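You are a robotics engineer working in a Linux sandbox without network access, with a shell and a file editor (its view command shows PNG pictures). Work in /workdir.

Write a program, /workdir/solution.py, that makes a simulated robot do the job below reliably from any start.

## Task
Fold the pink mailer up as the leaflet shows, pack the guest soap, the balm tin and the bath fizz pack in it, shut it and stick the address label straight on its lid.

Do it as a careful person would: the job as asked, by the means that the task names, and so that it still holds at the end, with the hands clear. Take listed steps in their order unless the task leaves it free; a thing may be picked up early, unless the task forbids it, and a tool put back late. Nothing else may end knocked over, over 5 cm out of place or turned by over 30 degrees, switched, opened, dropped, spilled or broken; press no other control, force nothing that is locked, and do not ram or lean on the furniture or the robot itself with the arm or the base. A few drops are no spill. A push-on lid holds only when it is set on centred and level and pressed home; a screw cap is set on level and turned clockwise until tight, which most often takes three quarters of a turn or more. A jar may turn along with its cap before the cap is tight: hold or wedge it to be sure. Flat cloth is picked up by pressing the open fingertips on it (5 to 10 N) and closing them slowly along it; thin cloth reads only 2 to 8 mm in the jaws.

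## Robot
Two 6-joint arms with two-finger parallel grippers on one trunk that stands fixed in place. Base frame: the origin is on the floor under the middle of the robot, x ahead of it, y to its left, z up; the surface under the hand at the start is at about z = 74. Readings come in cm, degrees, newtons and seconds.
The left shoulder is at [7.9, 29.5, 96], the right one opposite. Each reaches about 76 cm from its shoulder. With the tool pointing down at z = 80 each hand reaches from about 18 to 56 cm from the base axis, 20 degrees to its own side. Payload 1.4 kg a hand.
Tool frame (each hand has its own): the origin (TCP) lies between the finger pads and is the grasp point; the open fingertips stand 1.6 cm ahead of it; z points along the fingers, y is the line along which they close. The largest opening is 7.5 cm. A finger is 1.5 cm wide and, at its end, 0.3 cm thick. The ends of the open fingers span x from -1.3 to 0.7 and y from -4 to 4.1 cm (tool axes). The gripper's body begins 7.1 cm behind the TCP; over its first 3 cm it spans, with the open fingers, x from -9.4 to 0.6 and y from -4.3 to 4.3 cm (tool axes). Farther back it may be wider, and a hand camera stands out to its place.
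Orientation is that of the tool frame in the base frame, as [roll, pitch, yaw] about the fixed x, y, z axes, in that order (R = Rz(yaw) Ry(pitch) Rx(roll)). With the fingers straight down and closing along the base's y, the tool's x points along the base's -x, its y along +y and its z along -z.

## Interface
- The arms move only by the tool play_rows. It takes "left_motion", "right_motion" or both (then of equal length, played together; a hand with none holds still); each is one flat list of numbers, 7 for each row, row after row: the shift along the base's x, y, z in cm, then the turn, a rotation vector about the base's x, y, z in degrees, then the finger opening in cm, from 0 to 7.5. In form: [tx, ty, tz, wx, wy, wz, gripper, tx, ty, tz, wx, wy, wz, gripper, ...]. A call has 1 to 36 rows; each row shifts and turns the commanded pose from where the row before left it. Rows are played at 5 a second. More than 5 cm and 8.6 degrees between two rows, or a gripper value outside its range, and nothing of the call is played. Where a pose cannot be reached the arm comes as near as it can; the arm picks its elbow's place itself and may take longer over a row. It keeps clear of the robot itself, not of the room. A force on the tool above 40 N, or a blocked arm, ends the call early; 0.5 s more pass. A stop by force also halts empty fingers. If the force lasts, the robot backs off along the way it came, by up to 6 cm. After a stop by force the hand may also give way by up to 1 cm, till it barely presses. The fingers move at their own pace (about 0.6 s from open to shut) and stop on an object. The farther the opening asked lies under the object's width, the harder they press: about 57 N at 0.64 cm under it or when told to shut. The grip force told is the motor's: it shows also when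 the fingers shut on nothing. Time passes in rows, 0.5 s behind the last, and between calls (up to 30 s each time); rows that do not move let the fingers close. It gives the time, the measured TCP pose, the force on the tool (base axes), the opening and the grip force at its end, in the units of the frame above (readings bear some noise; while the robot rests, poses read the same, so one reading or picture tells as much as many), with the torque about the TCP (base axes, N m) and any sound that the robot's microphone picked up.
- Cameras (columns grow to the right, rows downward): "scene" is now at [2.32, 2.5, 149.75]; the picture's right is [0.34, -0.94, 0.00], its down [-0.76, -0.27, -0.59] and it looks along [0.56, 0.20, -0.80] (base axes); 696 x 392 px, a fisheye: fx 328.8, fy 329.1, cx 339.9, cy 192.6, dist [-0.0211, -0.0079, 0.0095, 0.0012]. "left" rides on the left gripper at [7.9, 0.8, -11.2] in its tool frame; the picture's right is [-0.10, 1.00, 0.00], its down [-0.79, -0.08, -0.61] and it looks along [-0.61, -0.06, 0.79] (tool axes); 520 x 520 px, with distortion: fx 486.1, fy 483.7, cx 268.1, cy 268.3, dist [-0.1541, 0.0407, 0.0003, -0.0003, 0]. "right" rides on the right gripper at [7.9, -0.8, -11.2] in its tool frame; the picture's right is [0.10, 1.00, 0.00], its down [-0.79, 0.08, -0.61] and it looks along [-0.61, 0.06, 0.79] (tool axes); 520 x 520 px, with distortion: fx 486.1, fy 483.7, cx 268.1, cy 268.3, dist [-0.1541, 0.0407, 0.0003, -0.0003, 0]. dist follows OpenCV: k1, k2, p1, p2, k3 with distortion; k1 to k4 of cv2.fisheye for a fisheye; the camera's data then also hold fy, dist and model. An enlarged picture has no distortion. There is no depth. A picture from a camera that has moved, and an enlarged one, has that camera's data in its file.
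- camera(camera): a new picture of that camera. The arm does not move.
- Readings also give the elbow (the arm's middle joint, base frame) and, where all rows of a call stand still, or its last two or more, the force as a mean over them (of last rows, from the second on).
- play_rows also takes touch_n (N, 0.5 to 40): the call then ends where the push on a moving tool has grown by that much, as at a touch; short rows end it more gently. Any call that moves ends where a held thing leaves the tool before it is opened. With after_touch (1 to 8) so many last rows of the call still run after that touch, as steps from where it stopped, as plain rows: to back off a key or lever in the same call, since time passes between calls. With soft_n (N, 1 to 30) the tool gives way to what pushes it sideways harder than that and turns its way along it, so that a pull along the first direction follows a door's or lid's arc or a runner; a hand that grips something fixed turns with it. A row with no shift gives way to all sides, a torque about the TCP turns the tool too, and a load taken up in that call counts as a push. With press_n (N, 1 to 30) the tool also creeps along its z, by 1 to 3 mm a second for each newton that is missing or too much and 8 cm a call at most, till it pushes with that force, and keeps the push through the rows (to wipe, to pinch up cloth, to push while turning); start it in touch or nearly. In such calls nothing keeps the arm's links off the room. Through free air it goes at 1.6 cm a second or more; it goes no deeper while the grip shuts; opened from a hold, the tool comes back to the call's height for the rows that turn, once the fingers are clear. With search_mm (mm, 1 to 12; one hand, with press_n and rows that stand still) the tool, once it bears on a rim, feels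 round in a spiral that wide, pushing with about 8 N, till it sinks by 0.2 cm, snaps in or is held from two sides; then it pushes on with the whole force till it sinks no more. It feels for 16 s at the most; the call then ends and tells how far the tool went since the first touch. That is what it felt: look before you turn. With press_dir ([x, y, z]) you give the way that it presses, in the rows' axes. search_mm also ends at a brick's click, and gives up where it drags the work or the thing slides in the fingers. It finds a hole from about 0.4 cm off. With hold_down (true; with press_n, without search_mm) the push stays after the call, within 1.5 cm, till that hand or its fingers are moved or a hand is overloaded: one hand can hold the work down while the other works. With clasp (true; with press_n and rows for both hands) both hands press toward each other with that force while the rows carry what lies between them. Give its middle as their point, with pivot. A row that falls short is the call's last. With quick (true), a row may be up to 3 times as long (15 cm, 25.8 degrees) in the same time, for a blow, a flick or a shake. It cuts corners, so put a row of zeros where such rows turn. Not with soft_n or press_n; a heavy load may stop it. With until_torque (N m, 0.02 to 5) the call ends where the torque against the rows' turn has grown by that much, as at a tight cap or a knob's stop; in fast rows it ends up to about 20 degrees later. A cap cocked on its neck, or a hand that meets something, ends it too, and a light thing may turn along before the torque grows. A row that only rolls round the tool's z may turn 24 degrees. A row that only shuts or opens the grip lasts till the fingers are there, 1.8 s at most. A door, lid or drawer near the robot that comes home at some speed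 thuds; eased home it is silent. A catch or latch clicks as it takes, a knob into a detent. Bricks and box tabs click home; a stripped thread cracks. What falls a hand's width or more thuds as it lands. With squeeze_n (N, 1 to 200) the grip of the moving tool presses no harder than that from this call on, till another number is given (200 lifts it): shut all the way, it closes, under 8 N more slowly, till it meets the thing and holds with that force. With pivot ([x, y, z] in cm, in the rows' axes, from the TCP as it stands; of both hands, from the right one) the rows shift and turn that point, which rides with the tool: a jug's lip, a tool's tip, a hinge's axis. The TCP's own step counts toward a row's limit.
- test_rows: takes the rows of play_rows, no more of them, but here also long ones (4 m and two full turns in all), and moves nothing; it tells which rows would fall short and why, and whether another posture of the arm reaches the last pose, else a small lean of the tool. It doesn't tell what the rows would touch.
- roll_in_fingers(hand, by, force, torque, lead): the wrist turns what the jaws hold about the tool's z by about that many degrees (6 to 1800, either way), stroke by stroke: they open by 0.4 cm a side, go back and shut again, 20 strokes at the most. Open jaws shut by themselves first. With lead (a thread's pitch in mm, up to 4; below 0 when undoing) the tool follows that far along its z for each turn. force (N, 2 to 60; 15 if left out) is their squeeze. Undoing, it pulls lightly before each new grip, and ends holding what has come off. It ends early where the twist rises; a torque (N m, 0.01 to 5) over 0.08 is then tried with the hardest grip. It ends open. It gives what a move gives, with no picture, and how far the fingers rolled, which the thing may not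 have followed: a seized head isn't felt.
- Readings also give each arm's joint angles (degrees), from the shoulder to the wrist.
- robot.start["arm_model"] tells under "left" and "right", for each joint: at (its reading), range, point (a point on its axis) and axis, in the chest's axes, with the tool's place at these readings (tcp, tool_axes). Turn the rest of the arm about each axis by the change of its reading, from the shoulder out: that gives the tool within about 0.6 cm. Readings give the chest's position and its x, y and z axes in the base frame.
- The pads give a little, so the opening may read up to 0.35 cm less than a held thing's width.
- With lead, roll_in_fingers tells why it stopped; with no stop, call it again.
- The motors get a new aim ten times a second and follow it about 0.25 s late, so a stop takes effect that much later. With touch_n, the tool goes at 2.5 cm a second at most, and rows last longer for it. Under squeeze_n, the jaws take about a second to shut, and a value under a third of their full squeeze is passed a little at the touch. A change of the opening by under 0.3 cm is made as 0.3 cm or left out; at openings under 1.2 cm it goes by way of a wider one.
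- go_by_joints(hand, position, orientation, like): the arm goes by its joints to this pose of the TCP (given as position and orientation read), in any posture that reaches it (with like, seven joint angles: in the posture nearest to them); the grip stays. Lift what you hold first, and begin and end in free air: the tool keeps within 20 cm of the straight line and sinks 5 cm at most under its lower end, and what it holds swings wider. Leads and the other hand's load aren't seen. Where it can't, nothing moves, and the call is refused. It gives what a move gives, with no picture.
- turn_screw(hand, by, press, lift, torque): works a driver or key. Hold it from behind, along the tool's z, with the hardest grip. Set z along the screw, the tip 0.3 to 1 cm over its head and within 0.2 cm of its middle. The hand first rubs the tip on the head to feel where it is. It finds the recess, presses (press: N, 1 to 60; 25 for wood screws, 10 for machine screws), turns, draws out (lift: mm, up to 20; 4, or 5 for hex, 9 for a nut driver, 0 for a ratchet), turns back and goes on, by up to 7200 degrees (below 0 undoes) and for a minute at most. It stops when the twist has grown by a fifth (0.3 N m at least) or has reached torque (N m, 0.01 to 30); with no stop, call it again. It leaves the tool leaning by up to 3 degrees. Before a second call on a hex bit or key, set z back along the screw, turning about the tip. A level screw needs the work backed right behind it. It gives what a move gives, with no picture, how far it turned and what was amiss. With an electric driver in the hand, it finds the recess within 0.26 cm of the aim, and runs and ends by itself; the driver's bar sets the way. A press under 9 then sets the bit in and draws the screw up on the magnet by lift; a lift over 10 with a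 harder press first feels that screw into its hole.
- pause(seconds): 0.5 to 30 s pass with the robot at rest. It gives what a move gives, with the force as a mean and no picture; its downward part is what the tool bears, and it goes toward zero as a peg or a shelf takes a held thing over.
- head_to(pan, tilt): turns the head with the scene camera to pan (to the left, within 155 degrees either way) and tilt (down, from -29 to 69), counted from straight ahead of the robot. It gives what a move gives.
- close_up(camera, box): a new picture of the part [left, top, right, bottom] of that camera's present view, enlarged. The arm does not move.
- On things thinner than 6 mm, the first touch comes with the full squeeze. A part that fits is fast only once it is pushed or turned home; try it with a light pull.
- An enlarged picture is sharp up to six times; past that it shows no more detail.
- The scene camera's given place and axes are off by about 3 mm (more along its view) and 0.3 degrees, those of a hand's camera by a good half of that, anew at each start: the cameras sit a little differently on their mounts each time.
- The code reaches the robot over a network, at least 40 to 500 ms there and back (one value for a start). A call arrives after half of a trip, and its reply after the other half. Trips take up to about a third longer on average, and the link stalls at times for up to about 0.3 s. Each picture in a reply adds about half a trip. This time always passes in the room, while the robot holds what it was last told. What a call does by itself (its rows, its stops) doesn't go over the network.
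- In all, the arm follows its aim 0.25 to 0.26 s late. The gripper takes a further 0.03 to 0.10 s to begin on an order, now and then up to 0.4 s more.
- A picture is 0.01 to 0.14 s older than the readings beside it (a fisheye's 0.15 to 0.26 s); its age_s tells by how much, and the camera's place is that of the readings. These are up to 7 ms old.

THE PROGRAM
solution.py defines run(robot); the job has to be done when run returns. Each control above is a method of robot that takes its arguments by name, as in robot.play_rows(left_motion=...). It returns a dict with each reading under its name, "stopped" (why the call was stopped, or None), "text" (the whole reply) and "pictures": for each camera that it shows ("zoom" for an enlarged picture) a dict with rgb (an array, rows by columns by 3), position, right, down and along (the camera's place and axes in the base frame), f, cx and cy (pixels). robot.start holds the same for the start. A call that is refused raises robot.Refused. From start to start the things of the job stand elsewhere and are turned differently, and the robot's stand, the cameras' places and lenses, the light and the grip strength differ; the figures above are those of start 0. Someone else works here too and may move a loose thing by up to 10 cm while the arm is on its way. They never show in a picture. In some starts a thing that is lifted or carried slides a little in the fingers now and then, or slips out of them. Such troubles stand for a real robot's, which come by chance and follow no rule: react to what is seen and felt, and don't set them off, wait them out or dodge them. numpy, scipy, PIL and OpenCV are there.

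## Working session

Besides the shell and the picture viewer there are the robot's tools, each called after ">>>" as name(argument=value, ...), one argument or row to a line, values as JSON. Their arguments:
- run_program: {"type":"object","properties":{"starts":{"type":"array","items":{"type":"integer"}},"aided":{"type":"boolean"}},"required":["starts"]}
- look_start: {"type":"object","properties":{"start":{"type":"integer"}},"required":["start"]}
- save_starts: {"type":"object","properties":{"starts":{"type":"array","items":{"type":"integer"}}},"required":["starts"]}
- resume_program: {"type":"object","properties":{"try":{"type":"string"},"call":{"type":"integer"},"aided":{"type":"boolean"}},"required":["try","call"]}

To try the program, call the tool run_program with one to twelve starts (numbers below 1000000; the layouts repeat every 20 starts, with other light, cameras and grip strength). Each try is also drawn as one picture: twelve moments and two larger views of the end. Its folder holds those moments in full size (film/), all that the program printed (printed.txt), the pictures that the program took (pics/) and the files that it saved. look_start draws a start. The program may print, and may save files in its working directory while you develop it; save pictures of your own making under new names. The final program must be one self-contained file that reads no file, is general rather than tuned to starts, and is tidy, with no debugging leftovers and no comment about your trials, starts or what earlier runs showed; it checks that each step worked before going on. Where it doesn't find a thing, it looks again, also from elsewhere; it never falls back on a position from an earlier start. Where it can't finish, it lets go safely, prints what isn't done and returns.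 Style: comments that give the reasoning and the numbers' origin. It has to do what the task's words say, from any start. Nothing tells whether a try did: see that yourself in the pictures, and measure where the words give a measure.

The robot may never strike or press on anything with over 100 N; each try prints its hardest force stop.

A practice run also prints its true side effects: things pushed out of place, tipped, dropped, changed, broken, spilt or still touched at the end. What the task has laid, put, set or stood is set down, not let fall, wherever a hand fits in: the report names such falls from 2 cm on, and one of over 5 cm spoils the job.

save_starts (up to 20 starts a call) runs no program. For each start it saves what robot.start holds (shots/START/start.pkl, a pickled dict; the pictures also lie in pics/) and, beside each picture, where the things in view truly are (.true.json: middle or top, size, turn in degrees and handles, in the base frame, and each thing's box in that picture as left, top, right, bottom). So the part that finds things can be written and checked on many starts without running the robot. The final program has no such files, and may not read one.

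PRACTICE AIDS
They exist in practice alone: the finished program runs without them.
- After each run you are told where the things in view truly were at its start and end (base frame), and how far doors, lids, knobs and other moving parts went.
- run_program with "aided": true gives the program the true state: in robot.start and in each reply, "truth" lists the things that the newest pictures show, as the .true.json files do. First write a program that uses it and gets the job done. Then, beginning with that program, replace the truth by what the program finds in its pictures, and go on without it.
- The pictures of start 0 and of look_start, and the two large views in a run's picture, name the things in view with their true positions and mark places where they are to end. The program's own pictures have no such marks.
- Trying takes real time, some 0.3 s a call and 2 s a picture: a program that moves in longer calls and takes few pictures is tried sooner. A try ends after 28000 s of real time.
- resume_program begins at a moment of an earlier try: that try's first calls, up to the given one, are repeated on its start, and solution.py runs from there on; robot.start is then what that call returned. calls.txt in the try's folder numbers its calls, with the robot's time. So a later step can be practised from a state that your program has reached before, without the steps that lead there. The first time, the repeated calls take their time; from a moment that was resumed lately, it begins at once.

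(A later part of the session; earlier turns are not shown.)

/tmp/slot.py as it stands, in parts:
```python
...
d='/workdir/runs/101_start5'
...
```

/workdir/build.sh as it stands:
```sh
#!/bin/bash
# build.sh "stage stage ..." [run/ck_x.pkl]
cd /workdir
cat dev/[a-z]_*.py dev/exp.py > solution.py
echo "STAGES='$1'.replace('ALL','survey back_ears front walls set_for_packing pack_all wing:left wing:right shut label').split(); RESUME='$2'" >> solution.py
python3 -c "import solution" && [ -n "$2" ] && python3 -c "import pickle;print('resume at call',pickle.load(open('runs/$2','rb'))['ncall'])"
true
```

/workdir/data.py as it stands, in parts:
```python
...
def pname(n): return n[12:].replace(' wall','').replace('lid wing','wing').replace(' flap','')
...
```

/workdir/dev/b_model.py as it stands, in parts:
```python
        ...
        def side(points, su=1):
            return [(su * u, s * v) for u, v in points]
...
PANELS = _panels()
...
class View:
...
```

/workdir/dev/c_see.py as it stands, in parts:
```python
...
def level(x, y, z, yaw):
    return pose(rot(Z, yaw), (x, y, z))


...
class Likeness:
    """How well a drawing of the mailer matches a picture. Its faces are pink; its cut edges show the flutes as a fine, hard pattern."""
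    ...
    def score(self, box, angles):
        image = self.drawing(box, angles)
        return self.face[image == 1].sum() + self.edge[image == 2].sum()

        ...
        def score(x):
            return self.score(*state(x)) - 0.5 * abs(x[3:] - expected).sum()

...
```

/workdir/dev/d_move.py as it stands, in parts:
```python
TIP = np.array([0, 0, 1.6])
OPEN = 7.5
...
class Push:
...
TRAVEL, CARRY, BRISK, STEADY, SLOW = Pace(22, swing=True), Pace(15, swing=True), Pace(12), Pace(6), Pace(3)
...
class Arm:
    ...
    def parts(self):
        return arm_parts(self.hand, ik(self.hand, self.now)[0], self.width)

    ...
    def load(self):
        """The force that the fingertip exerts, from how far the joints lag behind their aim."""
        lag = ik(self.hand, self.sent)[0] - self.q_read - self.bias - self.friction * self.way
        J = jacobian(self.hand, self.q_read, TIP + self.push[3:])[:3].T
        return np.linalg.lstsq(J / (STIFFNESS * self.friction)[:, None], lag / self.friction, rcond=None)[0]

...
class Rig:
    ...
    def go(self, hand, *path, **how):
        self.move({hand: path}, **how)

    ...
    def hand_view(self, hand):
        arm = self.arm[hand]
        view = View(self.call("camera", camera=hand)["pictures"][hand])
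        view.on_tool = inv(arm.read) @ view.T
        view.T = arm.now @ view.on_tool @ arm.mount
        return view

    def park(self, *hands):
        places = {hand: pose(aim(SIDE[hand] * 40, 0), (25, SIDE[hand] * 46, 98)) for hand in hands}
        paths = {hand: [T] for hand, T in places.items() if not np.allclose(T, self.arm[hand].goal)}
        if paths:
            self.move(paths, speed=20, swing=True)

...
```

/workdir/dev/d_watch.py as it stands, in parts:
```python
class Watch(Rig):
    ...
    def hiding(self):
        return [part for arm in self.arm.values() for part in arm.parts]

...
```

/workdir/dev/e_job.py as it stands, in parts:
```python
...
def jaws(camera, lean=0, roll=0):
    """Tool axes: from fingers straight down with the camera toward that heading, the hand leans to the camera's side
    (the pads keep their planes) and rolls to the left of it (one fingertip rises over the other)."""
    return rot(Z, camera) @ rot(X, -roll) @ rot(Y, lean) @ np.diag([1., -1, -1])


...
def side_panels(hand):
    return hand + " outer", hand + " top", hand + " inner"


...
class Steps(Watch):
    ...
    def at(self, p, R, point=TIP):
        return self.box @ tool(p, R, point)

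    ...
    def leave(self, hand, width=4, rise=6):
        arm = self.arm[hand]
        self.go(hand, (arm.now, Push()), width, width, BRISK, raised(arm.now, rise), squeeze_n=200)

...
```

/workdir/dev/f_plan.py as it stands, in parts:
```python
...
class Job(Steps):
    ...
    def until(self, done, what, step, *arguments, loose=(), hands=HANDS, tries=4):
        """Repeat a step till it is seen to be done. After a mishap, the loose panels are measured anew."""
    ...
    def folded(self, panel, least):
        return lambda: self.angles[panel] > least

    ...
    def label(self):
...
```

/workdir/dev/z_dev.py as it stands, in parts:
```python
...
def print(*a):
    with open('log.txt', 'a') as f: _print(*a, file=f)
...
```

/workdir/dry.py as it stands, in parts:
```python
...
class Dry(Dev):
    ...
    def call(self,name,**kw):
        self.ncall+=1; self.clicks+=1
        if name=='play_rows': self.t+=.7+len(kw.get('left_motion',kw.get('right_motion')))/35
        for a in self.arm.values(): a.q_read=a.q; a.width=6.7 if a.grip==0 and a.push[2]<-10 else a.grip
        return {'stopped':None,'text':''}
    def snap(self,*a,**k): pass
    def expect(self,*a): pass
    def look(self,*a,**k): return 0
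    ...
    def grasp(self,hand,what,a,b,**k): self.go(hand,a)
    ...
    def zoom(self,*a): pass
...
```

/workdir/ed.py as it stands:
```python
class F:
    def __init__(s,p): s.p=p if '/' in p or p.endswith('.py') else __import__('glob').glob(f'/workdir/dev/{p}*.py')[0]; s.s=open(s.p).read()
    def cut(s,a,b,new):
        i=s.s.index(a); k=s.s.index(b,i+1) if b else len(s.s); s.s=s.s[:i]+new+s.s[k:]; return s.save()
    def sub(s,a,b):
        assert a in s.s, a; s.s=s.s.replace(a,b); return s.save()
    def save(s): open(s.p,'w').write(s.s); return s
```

```bash
cd /workdir && ./P 106_start4 171 226 | cut -c1-170
```

```text
171 @ 204 box[0.4 0. 0.1] -0/0
172 l[5.5 8.4 8.4] e[-0.3 -0.1 0.2] f[0.4 0.3 0.8] w3.5/0 box[0.4 0. 0.1] -0/0
173 @ 207 box[0.4 0. 0.1] -0/0
174 l[5.3 8.4 3.9] e[-0.2 -0.1 0.1] f[0.6 0.4 2.7] w3.5/0
175 l[5.5 8.3 4.2] e[ 0.1 -0.2 0.3] f[0.4 0.2 0.4] w0.2/53 box[ 0.4 -0.3 0.2] -0/0
176 l[4.9 6.6 3.4] e[-0.4 0.1 0.1] f[ 1.8 -0.5 -1.3] w0.2/53 box[ 2.3 -1.5 0.7] -5/5 B=82 LBe=93
177 l[1.1 8.5 3.5] e[-0.5 0.2 -0. ] f[ 4.5 -1. -13.4] w0.2/53 box[-0.7 0.2 0.1] -3/0 B=86
178 @ 212 box[0.4 0. 0.1] 0/0
179 l[2.4 7.9 3.3] e[-0.4 -0.3 -0.2] f[ 3.1 0. -14.8] w0.2/53 box[ 1.4 -0.3 0.3] 1/1 LBe=95
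180 @ 214 box[0.2 0.1 0.3] 0/1
181 r[ -7.9 -11.1 10.2] e[ 0.1 -0.1 0.2] f[ 0.3 1.2 -2.7] w0.0/38 box[ 0.9 -0.2 0.2] 3/0 F=80 LBe=92
182 r[ -0.8 -22.2 2.2] e[-0.5 -0.2 -0.3] f[ 2.1 1.8 -2.6] w0.0/38 box[ 0.9 -0.2 0.2] 3/0
183 l[1.3 9.1 3.3] e[-0.6 0. -0.2] f[ 8. -2.1 -21.5] w0.2/53 box[0.8 0. 1.2] 5/7 LBe=90 Lo=7
184 r[ -0.9 -19.9 0.7] e[-0.6 -1.6 -1. ] f[ 4.4 6.7 -6.8] w0.0/37 box[0.9 0.1 1.2] 5/7
185 l[1.7 8.9 3.2] e[-0.2 0.3 -0.3] f[ 0.3 -0.3 -12. ] w0.2/53 r[ -1. -19.1 0.8] e[-0.7 -1.1 -0.9] f[0.3 3.9 0.7] w0.0/37 box[1.2 0.5 0.2] 4/0 LBe=92 Ri=6 Ro=10 Rt=7
186 r[ -0.5 -18.8 1.9] e[-0.2 -1.4 -0.3] f[ 5.9 8.6 -8.1] w0.0/37 box[1.3 0.4 0.2] 6/0 Ri=11 Rt=12
187 r[ 0.1 -15.7 4.8] e[ 0.4 -0.2 0.6] f[ 1. 3.9 -1.3] w0.0/36 box[1.4 0.3 0.2] 6/0 Ri=20 Ro=15 Rt=38
188 r[ -0.1 -12.9 6.8] e[0.2 0.4 0.7] f[ 3.4 5.1 -5.8] w1.5/0 box[1.4 0.3 0.1] 6/0 Ri=17 Ro=37 Rt=48
189 r[-0. -9.4 8.4] e[0.3 0.9 0.9] f[ 0.9 2.3 -3.1] w3.5/0 box[1.4 0.3 0.1] 6/0 Ri=13 Ro=69 Rt=39
190 r[-0.2 -6. 8.3] e[0.1 0.7 0.5] f[ 2. 3.6 -5.6] w5.1/0 box[1.4 0.3 0.1] 6/0 RFe=91 Ro=90
191 r[-0.4 -4.9 5.6] e[-0.1 -0.2 -0.1] f[ 1.4 2.9 -5.8] w5.1/0 box[1.4 0.3 0.1] 6/0 RFe=93 Ri=40 Rt=58
192 r[-0.2 -5. 3.3] e[0.1 0.1 0.1] f[-0. 0. -3.3] w4.0/1 box[1.4 0.3 0.1] 6/0 RFe=95 Ri=59 Rt=72
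193 r[-0.2 -6.2 1.7] e[ 0.1 -0. -0.1] f[-1.7 -1.3 -0.4] w2.9/1 box[1.4 0.3 0.1] 6/0 RFe=89 Ri=86 Ro=88 Rt=70
194 r[-0.4 -8.5 1.7] e[-0.1 -0. -0.2] f[-0.3 -0.3 -0. ] w1.0/12 box[1.3 0.4 0.1] 6/0 Ri=110 Ro=90
195 r[-0.9 -8.5 0.4] e[-0.6 -0. -0.6] f[ 0.6 0.3 -17.3] w1.0/10
196 r[-0.8 -8.6 0.4] e[-0.5 -0.1 -0.6] f[ 0.6 0.4 -17.1] w0.9/53 box[1.3 0.4 0.1] 6/0
197 r[-0.4 -8.3 6.7] e[-0.1 0.2 0. ] f[-0.3 -0.5 0.7] w2.5/0 box[1.1 0.5 0.1] 4/0 LBe=93 RFe=88 Ri=66 Ro=70 Rt=41
198 r[-3.6 -8.3 6.5] e[-0.3 -0.1 0. ] f[ 0.1 -0.3 0.6] w0.0/37 box[1.1 0.5 0.1] 4/0 Ri=71 Ro=50 Rt=43
199 r[-4.4 -8.4 5.8] e[-0.5 -0.2 0.2] f[ 1. 0.5 -9. ] w0.0/37 box[1.1 0.5 0.1] 4/0 Ri=74
200 r[-4.5 -8.4 5.6] e[-0.1 -0. -0.1] f[ 0.2 0.2 -14.1] w0.0/37
201 r[-4.6 -8.4 5.5] e[-0.1 -0. -0.2] f[ 0.5 0.6 -21.9] w0.0/37 box[1.1 0.5 0.1] 4/0
202 r[-5. -8.7 5. ] e[-0.4 -0.2 -0.5] f[ 0.5 0.9 -28.2] w0.0/37 box[1.1 0.5 0.1] 4/0
203 r[-4.4 -8.7 7.1] e[-0. -0. -0.] f[-0.3 -0.3 0.9] w0.0/37 box[1.1 0.5 0.1] 4/0 RFe=88 Ri=64 Rt=40
204 r[-14.9 -44.9 22.4] e[-0.2 -0.2 0. ] f[0.5 1. 1. ] w0.0/38 box[1.1 0.5 0.1] 4/0
205 @ 241 box[0.9 0.2 0.1] 1/0
206 r[ -8. -11. 10.2] e[-0. 0. 0.2] f[ 0.1 0.1 -0.5] w0.0/37 box[0.9 0.1 0.1] 2/0
207 r[ -1. -12.3 5.5] e[-0.7 -0.3 -0.3] f[ 1.2 1.8 -1.4] w5.0/0 box[0.9 0.1 0.1] 2/0
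208 r[ -0.7 -10.1 6.2] e[-0.4 0.4 0.4] f[ 1.4 1.4 -1.7] w5.0/0 box[0.9 0.1 0.1] 2/0 Ro=54 Rt=41
209 r[-0.5 -6.8 6.8] e[-0.2 0.5 0.4] f[ 0.9 1.6 -2.1] w5.0/0 box[0.9 0.1 0.1] 2/0 Ro=64
210 r[-0.6 -4.7 5.3] e[-0.3 0. -0.2] f[ 0.4 1. -3.4] w5.0/0 box[0.9 0.1 0.1] 2/0 Ri=68 Ro=82 Rt=42
211 r[-1. -5.5 2.3] e[-0.7 -0.2 -0.4] f[ 0.1 -0.4 -1.6] w3.8/0 box[0.9 0.1 0.1] 2/0 Ri=91 Ro=87 Rt=53
212 r[-0.8 -6.3 1.5] e[-0.5 -0.1 -0.3] f[ 0.1 -0.7 -1. ] w2.9/1 box[0.9 0.1 0.1] 1/0 Ri=98 Rt=58
213 r[-0.8 -8.7 1.6] e[-0.5 -0.2 -0.3] f[-0.1 -0.3 0.7] w0.9/11 box[0.9 0.2 0.1] 1/0 Ri=118 Ro=90 Rt=62
214 r[-1.4 -8.6 0.1] e[-1.1 -0.1 -0.9] f[ 0. -0.2 -15.5] w0.9/11 box[0.9 0.2 0.1] 1/0
215 r[-1.4 -8.6 0.1] e[-1.1 -0.1 -0.9] f[ 0.3 -0.2 -16. ] w0.9/11 box[0.9 0.2 0.1] 1/0
216 r[-1.2 -8.4 6.3] e[-0.3 0.2 -0.1] f[-0.4 -0.7 0.8] w2.5/0 box[0.7 0.2 0.1] -0/0 RFe=88 Ri=69 Ro=82 Rt=40
217 r[-3.6 -8.4 6.6] e[-0.3 -0.1 0.2] f[ 0.4 -0.1 -0.6] w0.0/39 box[0.7 0.2 0.1] -0/0 Ri=72 Ro=51
218 r[-4.4 -8.4 5.8] e[-0.5 -0.1 0.2] f[ 1.1 0.4 -9.2] w0.0/39 box[0.7 0.2 0.1] -0/0 Ri=76 Rt=42
219 r[-4.5 -8.3 5.7] e[-0.1 0. -0.1] f[ 0.5 0.3 -15. ] w0.0/39 box[0.7 0.2 0.1] -0/0
220 r[-4.7 -8.3 5.5] e[-0.2 0. -0.2] f[ 0.5 0.4 -21.6] w0.0/39
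221 r[-5.1 -8.5 4.9] e[-0.5 -0.2 -0.6] f[ 0.4 0.4 -26.9] w0.0/39 box[0.7 0.2 0.1] -0/0
222 r[-4.8 -8.7 6.9] e[-0.3 -0.2 -0.2] f[-1. -0.6 3.2] w0.0/39 box[0.7 0.2 0.1] -0/0 RFe=88 Ri=69 Rt=39
223 r[-17.6 -44.4 22.7] e[-0.3 -0.2 0.2] f[ 0.9 1.1 -1.4] w0.0/39 box[0.7 0.2 0.1] -0/0
224 @ 262 box[0.8 0.2 0.1] -0/0
225 r[ -8. -10.9 10.1] e[-0. 0.1 0.1] f[-0.6 -0.9 1.4] w0.0/39 box[0.9 0.2 0.1] 1/0
226 r[ -0.9 -12.3 5.5] e[-0.6 -0.3 -0.3] f[ 1.4 1.9 -1.4] w5.0/0 box[0.9 0.2 0.1] 1/0
```

```bash
cd /workdir && cat > Q <<'E'
#!/bin/bash
# Q run pattern before after : log slice around the first match
cd /workdir; n=$(grep -n "$2" runs/$1/log.txt | sed -n "${5:-1}p" | cut -d: -f1); c=$(head -$n runs/$1/log.txt | grep -oE '^[0-9]+ ' | tail -1); echo "--- $1 $c $(head -$n runs/$1/log.txt | grep -oE ' (B|F)[=~][0-9]+' | tail -2 | tr -d '\n')"; ./P $1 $((c-$3)) $((c+$4)) | sed -E 's/ box\[[^]]*\] -?[0-9]+\/0//' | cut -c1-170
E
chmod +x Q; ./Q 106_start13 "does not close" 7 1; ./Q 106_start17 "does not close" 6 1; ./Q 106_start7 "does not close" 6 1; ./Q 106_start0 "not click" 13 1;  ./Q 106_start10 "not click" 13 1; ./Q 106_start12 "not click" 13 1
```

```text
--- 106_start13 221   B~89 F~86
214 r[-0. -5.1 2.9] e[0.3 0.4 0.4] f[ 0.2 -0.4 -2.8] w3.4/1 Ri=37 Rt=98
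215 r[-0. -5.7 2. ] e[0.3 0.5 0.2] f[-0.8 -1.4 -1.1] w2.9/1 Ri=51
216 r[-0.3 -7.6 2. ] e[0. 0.9 0.1] f[-0.3 -1.5 1.1] w2.1/11 Ri=63 Rt=97
217 r[-0.7 -7.7 1.4] e[-0.4 0.8 0.4] f[ 2. -0.2 -19.9] w2.1/12
218 r[-0.7 -7.8 1.4] e[-0.4 0.7 0.4] f[ 1.7 -0.2 -19.4] w2.0/48 Ri=70 Rt=92
219 r[-0.5 -7.7 1.5] e[-0.2 0.8 0.5] f[ 1.9 -0.3 -14.9] w2.0/47 Ri=72
220 r[-0.4 -7.7 1.6] e[-0.1 0.8 0.6] f[ 1.6 -0.4 -9.6] w1.9/45 Ri=74 Rt=89
221 r[-0.3 -7.6 1.7] e[0. 0.9 0.7] f[ 1.2 -0.6 -4.1] w1.9/42 Ri=77 Rt=87
222 r[ 0.2 -7.3 8.5] e[-0. 0.3 0.5] f[ 0.7 -0.2 -1.1] w7.5/0 RFe=87 Ri=43 Ro=51 Rt=56
--- 106_start17 213   B~89 F~88
207 l[0.1 5.9 2.1] e[ 0.4 -0.3 0.3] f[-0.1 0.6 -2.5] w2.9/1 Li=50
208 l[0.2 7.9 2.1] e[ 0.5 -0.6 0.2] f[-0.7 1. 0. ] w2.1/9 Li=62
209 l[-0.4 7.7 1.3] e[-0.1 -0.8 0.3] f[ 2.7 -0.3 -20.6] w2.2/11
210 l[-0.4 7.7 1.3] e[-0.1 -0.8 0.3] f[ 2.3 -0.3 -19.7] w2.0/44 Li=71 Lt=91
211 l[-0.2 7.7 1.5] e[ 0.1 -0.8 0.5] f[ 2.1 -0.2 -15.3] w2.0/43 Li=73 Lt=89
212 l[-0. 7.8 1.6] e[ 0.3 -0.7 0.6] f[ 1.3 -0. -9.8] w2.0/42 Li=75
213 l[0.1 7.8 1.8] e[ 0.4 -0.7 0.8] f[ 1.1 -0.1 -5.3] w1.9/40 Li=78 Lt=86
214 l[0.7 7.5 8.5] e[ 0.1 -0.4 0.4] f[ 0.9 0.1 -1.8] w7.5/0 LFe=88 Li=43 Lt=56
--- 106_start7 230   B~90 F~88
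224 r[ 0.1 -5.9 2. ] e[0.4 0.3 0.2] f[-1. -1.2 -1.7] w2.9/1 Ri=52
225 r[ 0.1 -7.8 1.8] e[ 0.4 0.7 -0.1] f[-1.4 -1.3 1.6] w2.3/9 Ri=63 Rt=97
226 r[-0.2 -8. 1.5] e[0.1 0.5 0.5] f[ 0.9 0.3 -21.1] w2.3/9
227 r[-0.2 -8. 1.5] e[0.1 0.5 0.5] f[ 0.7 0.3 -20.7] w2.0/48 Ri=79 Rt=84
228 r[-0.1 -8. 1.5] e[0.2 0.5 0.5] f[ 0.4 0.1 -15. ] w1.9/43 Ri=84 Rt=81
229 r[ 0.1 -8. 1.6] e[0.4 0.5 0.6] f[ 0.2 0. -9.8] w1.8/39 Ri=87 Rt=79
230 r[ 0.1 -7.9 1.6] e[0.4 0.6 0.6] f[ 0.3 -0.3 -4.8] w1.7/35 Ri=90 Rt=77
231 r[ 0.9 -7.6 8.1] e[0.3 0.3 0.1] f[-0.3 -0.2 -0.1] w7.5/0 RFe=88 Ri=50 Rt=56
--- 106_start0 222   B=86 F=87
209 l[-0.1 7.8 1.8] e[ 0.2 -0.7 -0.1] f[-1.5 1.7 1.5] w2.2/8 Li=62
210 l[-0.5 7.8 1.2] e[-0.2 -0.7 0.2] f[ 0.2 1.2 -16.8] w2.3/10
211 l[-0.5 7.9 1.3] e[-0.2 -0.6 0.3] f[ -0. 1.2 -16.3] w2.0/53 Li=76 Lt=87
212 l[-0.4 7.9 1.3] e[-0.1 -0.6 0.3] f[ -0.3 1.1 -11.1] w1.9/48 Li=82 Lt=83
213 l[-0.2 7.9 1.4] e[ 0.1 -0.6 0.4] f[-0.3 1. -6.8] w1.8/43 Li=86 Lt=80
214 l[-0.1 8.4 1.5] e[ 0.2 -0.1 0.5] f[-0.5 0.1 -2.2] w0.9/57 Li=110 Lt=70
215 l[0.8 7.8 8.5] e[ 0.4 -0.6 0.6] f[-1.1 0.7 2.2] w2.5/0 LFe=88 Li=58 Lt=56
216 l[-3.6 8.2 6.3] e[-0.3 0.1 -0.1] f[ 0.5 -0.2 -0.6] w0.0/44 Lo=52
217 l[-4.3 8.3 5.6] e[-0.4 0.3 0. ] f[ 0.6 -0.1 -8.8] w0.0/44 Li=62 Lo=50 Lt=59
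218 l[-4.3 8.3 5.6] e[-0. 0.1 -0.1] f[ 0.1 0.3 -15.6] w0.0/43
219 l[-4.4 8.4 5.4] e[-0.1 0. -0.1] f[ 0.4 0.4 -24.5] w0.0/44 Li=64 Lt=57
220 l[-4.7 8.6 4.9] e[-0.3 0.2 -0.5] f[ -0.1 0.8 -29.4] w0.0/44 Li=66
221 l[-3.8 8.3 7.3] e[ 0.4 -0.3 0.2] f[ 0.1 -0.1 -2.1] w0.0/44 Li=58
222 l[-13.2 47.7 22.7] e[-0.2 0. 0.3] f[ 0.3 -0.2 -0.9] w0.0/44 B=86
223 @ 261
--- 106_start10 221   B=90 F=85
208 r[ 0.1 -8. 2. ] e[0.4 0.5 0.1] f[-0.5 -0.6 -0.1] w2.2/12 Ri=65 Rt=96
209 r[-0.3 -8. 1.5] e[0. 0.5 0.5] f[ 1.6 0.8 -20. ] w2.2/11
210 r[-0.3 -8.1 1.5] e[0. 0.4 0.5] f[ 1.2 0.7 -19.2] w1.9/48 RBe=92 RFe=91 Ri=83 Rt=82
211 r[-0.2 -8. 1.6] e[0.1 0.5 0.6] f[ 0.9 0.4 -14.1] w1.8/42 RBe=94 RFe=93 Ri=88 Rt=78
212 r[-0. -8.1 1.7] e[0.3 0.4 0.7] f[ 0.5 0.3 -9.1] w1.6/34 Ri=94 Rt=75
213 r[ 0. -8.4 1.9] e[0.3 0.1 0.9] f[ 1.3 1.1 -6.1] w0.9/51 RBe=90 RFe=90 Ri=111 Rt=69
214 r[ 0.7 -8.4 8.7] e[0.2 0. 0.5] f[ 0.8 0.6 -2. ] w2.5/0 RFe=88 Ri=59 Ro=52 Rt=56
215 r[-3.4 -8.1 6.6] e[-0.1 -0. 0.1] f[ 0.2 0. -0.6] w0.0/40
216 r[-4.3 -8.3 5.6] e[-0.4 -0.2 0. ] f[ 0.6 0.5 -8.6] w0.0/39 RFe=90 Ri=62 Rt=58
217 r[-4.4 -8.4 5.4] e[-0.1 -0.1 -0.2] f[ 0.1 0.5 -15.3] w0.0/40
218 r[-4.6 -8.6 5.1] e[-0.2 -0.1 -0.3] f[ 0.2 0.5 -22.7] w0.0/39 Ri=66 Rt=55
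219 r[-4.7 -8.7 4.6] e[-0.2 -0.1 -0.5] f[ 0.3 0.5 -28.9] w0.0/40 Ri=68 Rt=53
220 r[-4.1 -8.7 6.6] e[ 0. 0. -0.2] f[0.2 0.2 0.5] w0.0/39 RFe=88 Ri=59
221 r[-15.1 -50.7 22.2] e[ 0. 0.3 -0.2] f[-0.3 -0.8 1.5] w0.0/39
222 @ 262
--- 106_start12 206   B=90 F=86
193 r[ 0.3 -8.1 2.1] e[0.6 0.4 0.2] f[-1.2 -0.5 0.5] w2.1/13 Ri=64 Rt=96
194 r[-0.1 -8.3 1.6] e[0.2 0.2 0.6] f[ 0.7 0.9 -18.8] w2.1/12
195 r[-0.2 -8.2 1.6] e[0.1 0.3 0.6] f[ 0.4 0.8 -17.9] w1.9/54 RBe=94 RFe=94 Ri=80 Ro=91 Rt=83
196 r[-0.1 -8.1 1.8] e[0.2 0.4 0.8] f[ 0.4 0.6 -13.3] w1.8/51 Ri=84 Rt=81
197 r[ 0.1 -8.1 1.9] e[0.4 0.4 0.9] f[ 0.1 0.4 -8. ] w1.7/46 Ri=88 Rt=78
198 r[ 0.1 -8.5 2. ] e[0.4 0. 1. ] f[ 2.2 1.7 -8.4] w0.9/54 RBe=90 RFe=90 Ri=111 Rt=69
199 r[ 0.9 -8.3 8.4] e[0.3 0.1 0. ] f[-0.4 -0.1 -0.1] w2.5/0 RFe=88 Ri=59 Ro=52 Rt=55
200 r[-3.4 -8.1 6.4] e[-0. 0.1 -0. ] f[-0.2 -0.4 0.7] w0.0/42
201 r[-4.1 -8.3 5.4] e[-0.2 -0.1 -0.2] f[ 0.4 0.2 -7.9] w0.0/42 Ri=64 Rt=57
202 r[-4.2 -8.3 5.2] e[-0.1 0. -0.2] f[ 0.4 0.4 -16.1] w0.0/42 Ri=66 Rt=55
203 r[-4.4 -8.4 5. ] e[-0.2 -0.1 -0.3] f[ 0.4 0.6 -24. ] w0.0/41 Ri=71 Rt=50
204 r[-4.6 -8.5 4.4] e[-0.2 -0.1 -0.6] f[ 0.1 0.5 -29.6] w0.0/41 RFe=94 Ri=73 Rt=48
205 r[-4. -8.5 5.9] e[-0. -0. -0.7] f[-0.2 -0.3 1.9] w0.0/42 RFe=89 Ri=66 Rt=51
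206 r[-19.7 -55.3 22.5] e[-0.1 -0. 0.1] f[ 0.3 0.4 -0.5] w0.0/42
207 @ 244
```

```bash
cd /workdir && cat > /tmp/seat.py <<'E'
import re,glob,sys
for f in sorted(glob.glob(f'/workdir/runs/{sys.argv[1]}*/log.txt')):
    L=open(f).read().split('\n'); ang={}
    rows=[]
    for l in L:
        for k,v in re.findall(r' (\w+)[=~](-?\d+)',l): ang[k]=int(v)
        m=re.match(r'(\d+) ([lr])\[(.*?)\] e\[(.*?)\] r\[(.*?)\] f\[(.*?)\] w([\d.]+)/(\d+)',l)
        if m: rows.append((m,dict(ang)))
        if 'click' in l and 'heard' in l: rows[-1][1]['click']=1
    seen=0
    for k,(m,a) in enumerate(rows):
        if k>2 and 5<int(m[8])<18 and 5<int(rows[k-1][0][8])<18 and float(m[6].split()[2])<-10:
            H=m[2].upper(); seen+=1
            if seen>4: break
            def s(r): m,a=r; return f"v{abs(float(m[3].split()[1]))} z{m[3].split()[2]} w{m[7]} {a.get(H+'o')},{a.get(H+'t')},{a.get(H+'i')}"
            if float(rows[k-1][0][7])<1.6: print(f.split('/')[-2],m[1],m[2],' | '.join(s(r) for r in rows[k-2:k+3]), 'B',a.get('B'),'F',a.get('F'),'OK' if any('click' in r[1] for r in rows[k-1:k+9]) else 'fail')
E
python3 /tmp/seat.py 105; python3 /tmp/seat.py 106; cat /tmp/slot.py | head -30
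```

```text
105_start0 176 r v6.3 z1.9 w2.9 90,86,68 | v8.6 z1.7 w1.0 90,70,110 | v8.7 z1. w1.0 90,80,100 | v8.7 z0.9 w0.9 90,80,100 | v8.6 z7.3 w2.5 90,80,100 B 83 F 88 OK
105_start1 256 l v6.2 z1.5 w2.9 88,80,76 | v8.6 z1.5 w0.9 90,73,108 | v8.6 z0.3 w0.9 90,82,99 | v8.6 z0.2 w0.8 90,82,99 | v8.6 z6.8 w2.4 90,81,98 B 90 F 88 OK
105_start3 254 l v6.2 z1.6 w2.9 88,82,72 | v8.5 z1.6 w0.9 90,73,107 | v8.7 z-0.1 w0.9 90,83,98 | v8.7 z-0.1 w0.9 90,83,98 | v8.3 z6.3 w2.5 90,83,96 B 87 F 88 OK
105_start5 208 l v6.3 z1.6 w2.9 88,87,68 | v8.5 z1.6 w1.5 90,74,98 | v8.9 z0.2 w0.9 90,86,95 | v8.9 z0.2 w0.9 90,86,95 | v8.6 z6.9 w2.5 89,86,94 B 87 F 86 OK
105_start5 244 r v6.4 z1.6 w2.9 88,84,74 | v8.3 z1.9 w1.5 89,75,96 | v8.4 z0.8 w1.4 90,72,101 | v8.6 z0.8 w0.9 90,73,107 | v8.3 z7.6 w2.5 90,76,103 B 88 F 88 OK
106_start10 231 r v6.6 z1.5 w3.0 88,73,85 | v8.9 z1.5 w0.9 90,70,110 | v8.8 z0.8 w0.9 90,81,100 | v8.8 z0.8 w0.9 90,81,100 | v8.8 z7.4 w2.5 90,81,99 B 90 F 85 OK
106_start13 233 r v6.3 z1.6 w2.9 88,86,68 | v8.5 z1.6 w1.5 89,74,98 | v8.8 z0.3 w0.9 90,82,99 | v8.8 z0.3 w0.8 90,82,99 | v8.5 z7.1 w2.5 90,82,97 B 90 F 86 OK
106_start7 241 r v6.5 z1.6 w2.9 88,81,76 | v9.0 z1.5 w0.9 90,72,108 | v9.1 z0.9 w0.9 90,80,100 | v9.1 z0.9 w0.8 90,80,100 | v9.2 z7.1 w2.5 90,80,99 B 90 F 88 OK
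exec(open('/workdir/data.py').read())
d='/workdir/runs/101_start5'
ims=[]
for f in sorted(glob.glob(d+'/pics/0[0-3]*_left.png'))[1:]+sorted(glob.glob(d+'/pics/0[0-3]*_right.png'))[1:]:
    ims.append(np.array(Image.open(f).convert('RGB'))); print(f)
sheet(ims[:12],4,400)
```

```bash
cd /workdir && ./P 106_start4 119 140 | sed -E 's/ box\[[^]]*\] -?[0-9]+\/0//' | cut -c1-130; ./Q 106_start7 "raise the front wall" 8 3; for r in 0 4 7 10 12 13 17; do python3 - <<E
import re
L=open('runs/106_start$r/log.txt').read().split('== front done')[1].split('== walls')[0].split('\n')
print($r,[ (re.search(r'box\[.*?\] \S+',l)[0],re.findall(r' ([FB]=\d+)',l)) for l in L if re.match(r'\d+ [lr]\[ *-[78]\.\d* +-?1[01]\.\d* +(9|10)\.',l) and 'box' in l][:2])
E
done
```

```text
119 l[10.7 1.8 12.7] e[-0.4 0.1 -0. ] f[-0.1 0.7 2.1] w0.0/40
120 @ 147
121 l[14. 1.6 3.8] e[-0.2 -0. 0. ] f[-0.2 0.6 1.1] w0.0/40 box[ 0.6 -0. 1.5] 0/14 B=34
122 r[-7.6 -3.3 2.1] e[-0.3 -0.3 -0. ] f[ 1.6 0.8 -1.7] w5.0/0 box[ 0.6 -0. 1.4] 0/12
123 l[12.8 1.8 6. ] e[ 0. 0.2 -0.2] f[ 0.5 -1.1 -1.8] w0.0/40 box[ 0.5 -0. 1.1] 0/9
124 l[ 2.2 -0. 7.7] e[-0.3 0. 0. ] f[0.1 1. 2. ] w0.0/40
125 l[ 1.3 0.4 -0.4] e[-0.9 0.1 -0.7] f[ -2.1 2.1 -20. ] w0.0/39 box[ 0.5 -0. 0.2] 0/1 F=18
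126 r[-9.4 -4. 0.9] e[ 0.5 -0.3 0.1] f[ 3.1 -0.5 6.1] w5.0/3 F=24
127 r[-9.1 -3.9 1.7] e[-0.7 -0.2 -0.4] f[ 5.9 -0. -0.5] w5.0/3 F=33
128 r[-8.4 -4. 2.2] e[-0.7 -0.3 -0.2] f[ 6.5 0.2 -0.4] w5.0/2 F=43
129 r[-6.8 -4. 3.1] e[ 0.2 -0.3 0.1] f[ 6.8 1.1 -1.5] w4.6/3 F=64
130 r[-5.4 -4. 3.2] e[-0.2 -0.3 -0.1] f[ 7.2 0.6 -1.8] w3.5/3 F=93
131 r[-4.5 -4. 3. ] e[-0.6 -0.3 -0.2] f[ 8.1 1.6 -5.7] w2.6/2 F=114
132 r[-3.8 -4. 2.7] e[-0.8 -0.3 -0.2] f[ 8.3 2.7 -9.4] w2.2/7 F=130
133 r[-3.6 -4. 2.5] e[-0.8 -0.3 -0.1] f[ 8.4 3. -10.7] w2.2/10 F=134
134 r[-3.6 -4. 2.5] e[-0.8 -0.3 -0.1] f[ 8.9 3.1 -11.3] w2.2/11
135 r[-3.8 -4.1 2.4] e[-0.2 -0.1 -0.1] f[ 6.8 1. -14. ] w2.2/11
136 r[-3.8 -4.1 2.4] e[-0. 0. -0.] f[ 6.8 1. -14. ] w2.2/11
137 r[-3.8 -4.1 2.4] e[ 0. -0. -0.] f[ 6.6 0.9 -13.9] w2.2/10
138 r[-3.8 -4.1 2.4] e[ 0. -0. -0.] f[ 6.8 1.1 -14.2] w2.2/11
139 r[-3.1 -3.3 10.3] e[-0.1 0.3 0.3] f[ 1. 0.6 -2.1] w2.0/0 F=80
140 r[-13.9 -45.6 22.4] e[-0.2 -0.1 0. ] f[0.4 0.6 0.5] w2.0/0
--- 106_start7 120   B=35 F=53
112 r[12.9 -1.9 5.5] e[ 0.1 -0.3 -0.6] f[-0.1 0.8 -1. ] w0.0/39 box[-0.2 0.1 0.9] 0/8 B=36
113 r[ 2.3 -0.3 7.3] e[-0.2 -0.3 -0.4] f[ 0.3 1.3 -0.7] w0.0/38
114 r[ 2.1 -0.7 -0.4] e[-0.1 -0.4 -0.7] f[ -4.2 -1.2 -21.1] w0.0/39 F=10
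115 l[-9.6 4.2 1. ] e[0.3 0.5 0.2] f[ 3.2 -0.4 7.7] w5.1/3 F=18
116 l[-9.5 4.1 1.4] e[-1. 0.4 -0.6] f[3.8 0.6 5.1] w5.1/3 F=23
117 l[-9.5 4.1 1.5] e[-1.3 0.4 -0.6] f[6.6 0.1 2.3] w5.1/4
118 l[-9.4 4.1 1.6] e[-1.4 0.4 -0.6] f[8.2 0.2 2.1] w5.1/4
119 l[-8. 4.1 2.5] e[-0.1 0.4 0.2] f[ 6.7 -0.6 6.3] w5.1/3 F=44
   !! 120 ['stopped in row 2 (left hand): the arm was blocked; the commanded pose is now the measured one']
120 l[-1.3 2.6 7.3] e[ 5.2 -1.1 4.2] f[ 3.5 -1. 1.3] w4.2/0 F=53
123 l[ 0.5 2.1 15.5] e[ 0.3 -0.1 0.7] f[-0.5 0.1 -0.3] w7.5/0
0 [('box[-0.1 -0.1 0.1] 1/0', ['B=88', 'F=88'])]
4 [('box[ 0.9 -0.2 0.2] 3/0', ['B=86', 'F=80']), ('box[0.9 0.1 0.1] 2/0', ['B=87', 'F=80'])]
7 [('box[0. 0.3 0.3] -4/1', ['B=89', 'F=85'])]
10 [('box[0.4 0.2 0.1] 3/0', ['B=89', 'F=85']), ('box[0.2 0.2 0.1] 2/0', ['B=90'])]
12 [('box[ 0.6 -0.4 0.1] 4/0', ['B=89', 'F=86']), ('box[ 0.3 -0.4 0.1] 2/0', ['B=90'])]
13 [('box[0.4 0.3 0.1] 2/0', ['B=89', 'F=86']), ('box[0.3 0.4 0.1] 0/0', ['B=90', 'F=86'])]
17 [('box[ 0.6 -0.2 0.1] 2/0', ['B=89', 'F=85'])]
```

```bash
cd /workdir && cat > /tmp/e2.py <<'E'
from ed import F
e=F('e_')
e.cut('''        for force in (18, 13, 8, 3):''','''        middle, R =''','''        self.grasp(hand, "side wall", 0.5, 1.3, squeeze_n=200, rest=6)
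''')
e.sub('''            extra = np.clip(extra + lag, -0.8''','''            extra = np.clip((extra if lag > 0.2 else min(extra, extra / 2)) + lag, -0.8''')
e.sub('''Push(self.box[:3, :3] @ (6, 0, -14), TIP''','''Push(self.box[:3, :3] @ (9, 0, -17), TIP''')
e.cut('''        R = jaws(110 * s, 32)
        self.go(hand, TRAVEL, (self.at((-9.8''','''        self.angles["front"] = 85

''','''        R = jaws(110 * s, 40)
        self.go(hand, TRAVEL, (self.at((-9.8, 5 * s, 9), R), 0), BRISK, self.at((-9.8, 2.5 * s, 4.2), R), STEADY,
                (self.at((-6.2, 2.5 * s, 4.2), R), Push(4.5 * self.box[:3, 0])), 0, 0, (self.at((-8, 2.5 * s, 4.5), R), Push()), BRISK, self.at((-8, 11 * s, 10), R))
''')
e.sub('''        self.park("left")
        self.look("lid", "tuck")

    def label_grip''','''        self.check_lid()

    def check_lid(self):
        """From above, a lid that is ajar looks much like a shut one, so the left camera looks from the side. A loose tuck creeps out within 3 s."""
        self.park("left")
        self.look("lid")
        self.go("left", TRAVEL, (self.at((0, 14, 9), jaws(90, 42)), OPEN), rest=3)
        likeness = Likeness(self.hand_view("left"), self.wood["left"], self.arm["left"].parts[:4])
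        self.angles["lid"] = max(range(90, 0, -3), key=lambda lid: likeness.score(self.box, self.angles | {"lid": lid}))
        print('   lid', self.angles["lid"])  #dev
        self.park("left")

    def label_grip''')
f=F('f_')
f.sub('''angles=dict(job.angles), things=dict(job.things))''','''angles=dict(job.angles), things=dict(job.things), places=dict(job.places))''')
f.sub('''    def find(self, name):
        return self.places[name]
''','''    def check_lid(self):
        self.park("left")

    def find(self, name):
        return self.places[name]
''')
f.sub('''self.until(self.folded("front", 78)''','''self.until(self.folded("front", 81)''')
f.sub('''loose=side_panels(hand), hands=[hand])''','''loose=side_panels(hand), hands=[hand], tries=5)''')
f.sub('''self.fold_wing, hand)
        self.leave(holder)''','''self.fold_wing, hand, loose=[hand + " wing"], hands=[hand])
        self.leave(holder)''')
z=F('z_')
z.sub('''class Dev(Job):''','''JOB = [None]
def record(kind, view, **d):
    j = JOB[0]
    if j is None: return
    jpg = cv2.imencode('.jpg', view.rgb.astype(np.uint8)[..., ::-1], [cv2.IMWRITE_JPEG_QUALITY, 96, cv2.IMWRITE_JPEG_SAMPLING_FACTOR, cv2.IMWRITE_JPEG_SAMPLING_FACTOR_444])[1]
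    with open('seen.pkl', 'ab') as f: pickle.dump(d | dict(kind=kind, n=j.ncall, stage=j.stage, jpg=jpg, view={k: v for k, v in view.__dict__.items() if k != 'rgb'}, truth=j.truth, box=j.box, angles=dict(j.angles), loose=getattr(j, 'loose', ()), table=j.table, e0=getattr(j, 'e0', None)), f)
_init, _match = Likeness.__init__, match_thing
def _rec_init(self, view, wood, hiding): record('look', view, wood=wood, hiding=hiding); _init(self, view, wood, hiding)
Likeness.__init__ = _rec_init
def match_thing(view, wood, name, guess, *a, **k):
    r = _match(view, wood, name, guess, *a, **k); record('thing', view, wood=wood, name=name, guess=guess, a=a, k=k, result=r); return r
class Dev(Job):''')
z.sub('''        far = Job.look(self, *loose)''','''        self.loose = loose; far = Job.look(self, *loose)''')
z.sub('''    j = Dev(robot)
''','''    j = JOB[0] = Dev(robot)
''')
z.sub('''print(*traceback.format_exc().splitlines()[-4::3])''','''L = traceback.format_exc().splitlines(); print(L[-1], *[l.split()[-1] for l in L if l.startswith('  File')][1:])''')
e=F('e_')
e.sub('''self.zoom(label[:3, 3], 12); self.call('camera', camera='right')  #dev''','''JOB[0] and (record('hover', self.zoom(label[:3, 3], 9), hiding=self.hiding(), guess=label, wood=self.wood['scene']), record('hover', self.hand_view('right'), guess=label, wood=self.wood['right']))  #dev''')
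E
PYTHONPATH=. python3 /tmp/e2.py && sed -i 's/    def expect(self,\*a): pass/    def expect(self,*a): pass\n    def check_lid(self): self.park("left"); self.go("left", TRAVEL, (self.at((0, 14, 9), jaws(90, 42)), OPEN)); self.park("left")/' dry.py && cat >> data.py <<'E'

def seen(pattern,kind=None):
    """records of perception calls"""
    for f in sorted(glob.glob(f'/workdir/runs/{pattern}/seen.pkl')):
        with open(f,'rb') as h:
            while 1:
                try: d=pickle.load(h)
                except EOFError: break
                if kind and d['kind']!=kind: continue
                v=View.__new__(View); v.__dict__.update(d['view']); v.rgb=cv2.imdecode(d['jpg'],1)[...,::-1].astype(np.float32)
                d['view']=v; d['run']=f.split('/')[-2]
                m=d['truth'].get('pink mailer')
                if m: d['tbox']=level(*m['centre'][:2],d['table'],m['yaw']+90); d['tang']=dict.fromkeys(PANELS,0.)|{pname(k):x['now'] for k,x in d['truth'].items() if 'now' in x}
                yield __import__('types').SimpleNamespace(**d)
E
python3 -c "import cv2; print(cv2.IMWRITE_JPEG_SAMPLING_FACTOR_444)"; (python3 dry.py ALL 11 | cut -c1-220 &  ./D ALL 6 | cut -c1-1200; wait)
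```

```text
1118481
   best pack_all 0.9 (0, 0, 0) {'mailer': 0.6}
   best wing:right 1.7 (48.0, 1.0, 0, None) {}
11 survey t=3 
   back_ears t=82 
   front t=230 hands=2.0[5, 4]@98 cmd trunk=2.4[6]@56 trunk=2.8[4]@56 card=-1.8[2, 14]@86
   walls t=320 hands=0.8[11, 11]@144 cmd hands=1.1[11, 11]@121 cmd trunk=3.2[9]@123 card=-3.3[2, 7]@125
   set_for_packing t=326 card=-0.4[3, 7]@150
   pack_all t=402 card=-0.7[9, 10]@161 stuff=0.5[0, 3]@154
   wing:left t=451 cmd trunk=1.6[9]@182 card=-1.3[3, 10]@194
   wing:right t=503 cmd trunk=1.6[9]@202 card=-2.7[6, 10]@203
   shut t=567 card=-0.5[2, 3]@225 joint=6.7[3]@226
   label t=616 cmd hands=0.3[3, 0]@241 card=0.2[3, 3]@241 stuff=0.9[0, 0]@236 joint=6.7[5]@242
6: best back_ears 1.1 (((15, 6), (0, -14.5)), 115) {board: 0.1} best back_ears 1.0 (((3, 9), (0, -14.5)), 95) {feeder: 0.2} best front 1.9 (38.0, 8.0, 0, right) {feeder: 0.1} best front 1.9 (38.0, 8.0, 0, right) {feeder: 0.1, board: 0.0} best front 1.0 (37.9, 7.9, 0, right) {feeder: 0.1} best front 1.0 (37.9, 7.9, 0, right) {feeder: 0.1} best walls 1.6 (43.0, 6.0, 0, left) {} best pack_all 1.2 (180, 0, 0) {bath: 0.7} best pack_all 2.9 (180, 6, -16) {} best wing:right 1.7 (48.0, 1.0, 0, None) {} best label 10.9 (-1, (0), 57, 33) {trunk: 8.5}
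```

View /workdir/shots/2/pics/000_scene.png

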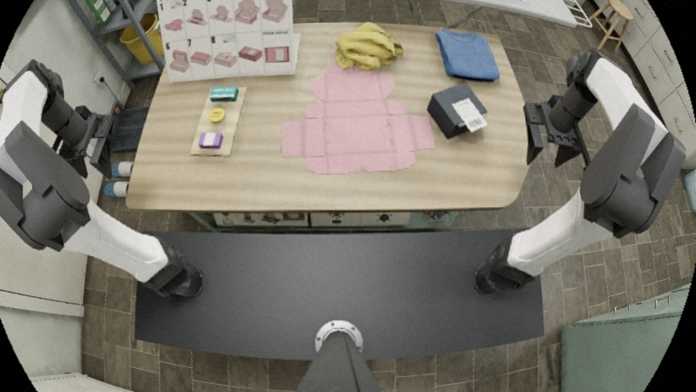

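```bash
cd /workdir && ./build.sh "calibrate x_v ALL"
```

```text
(no output)
```

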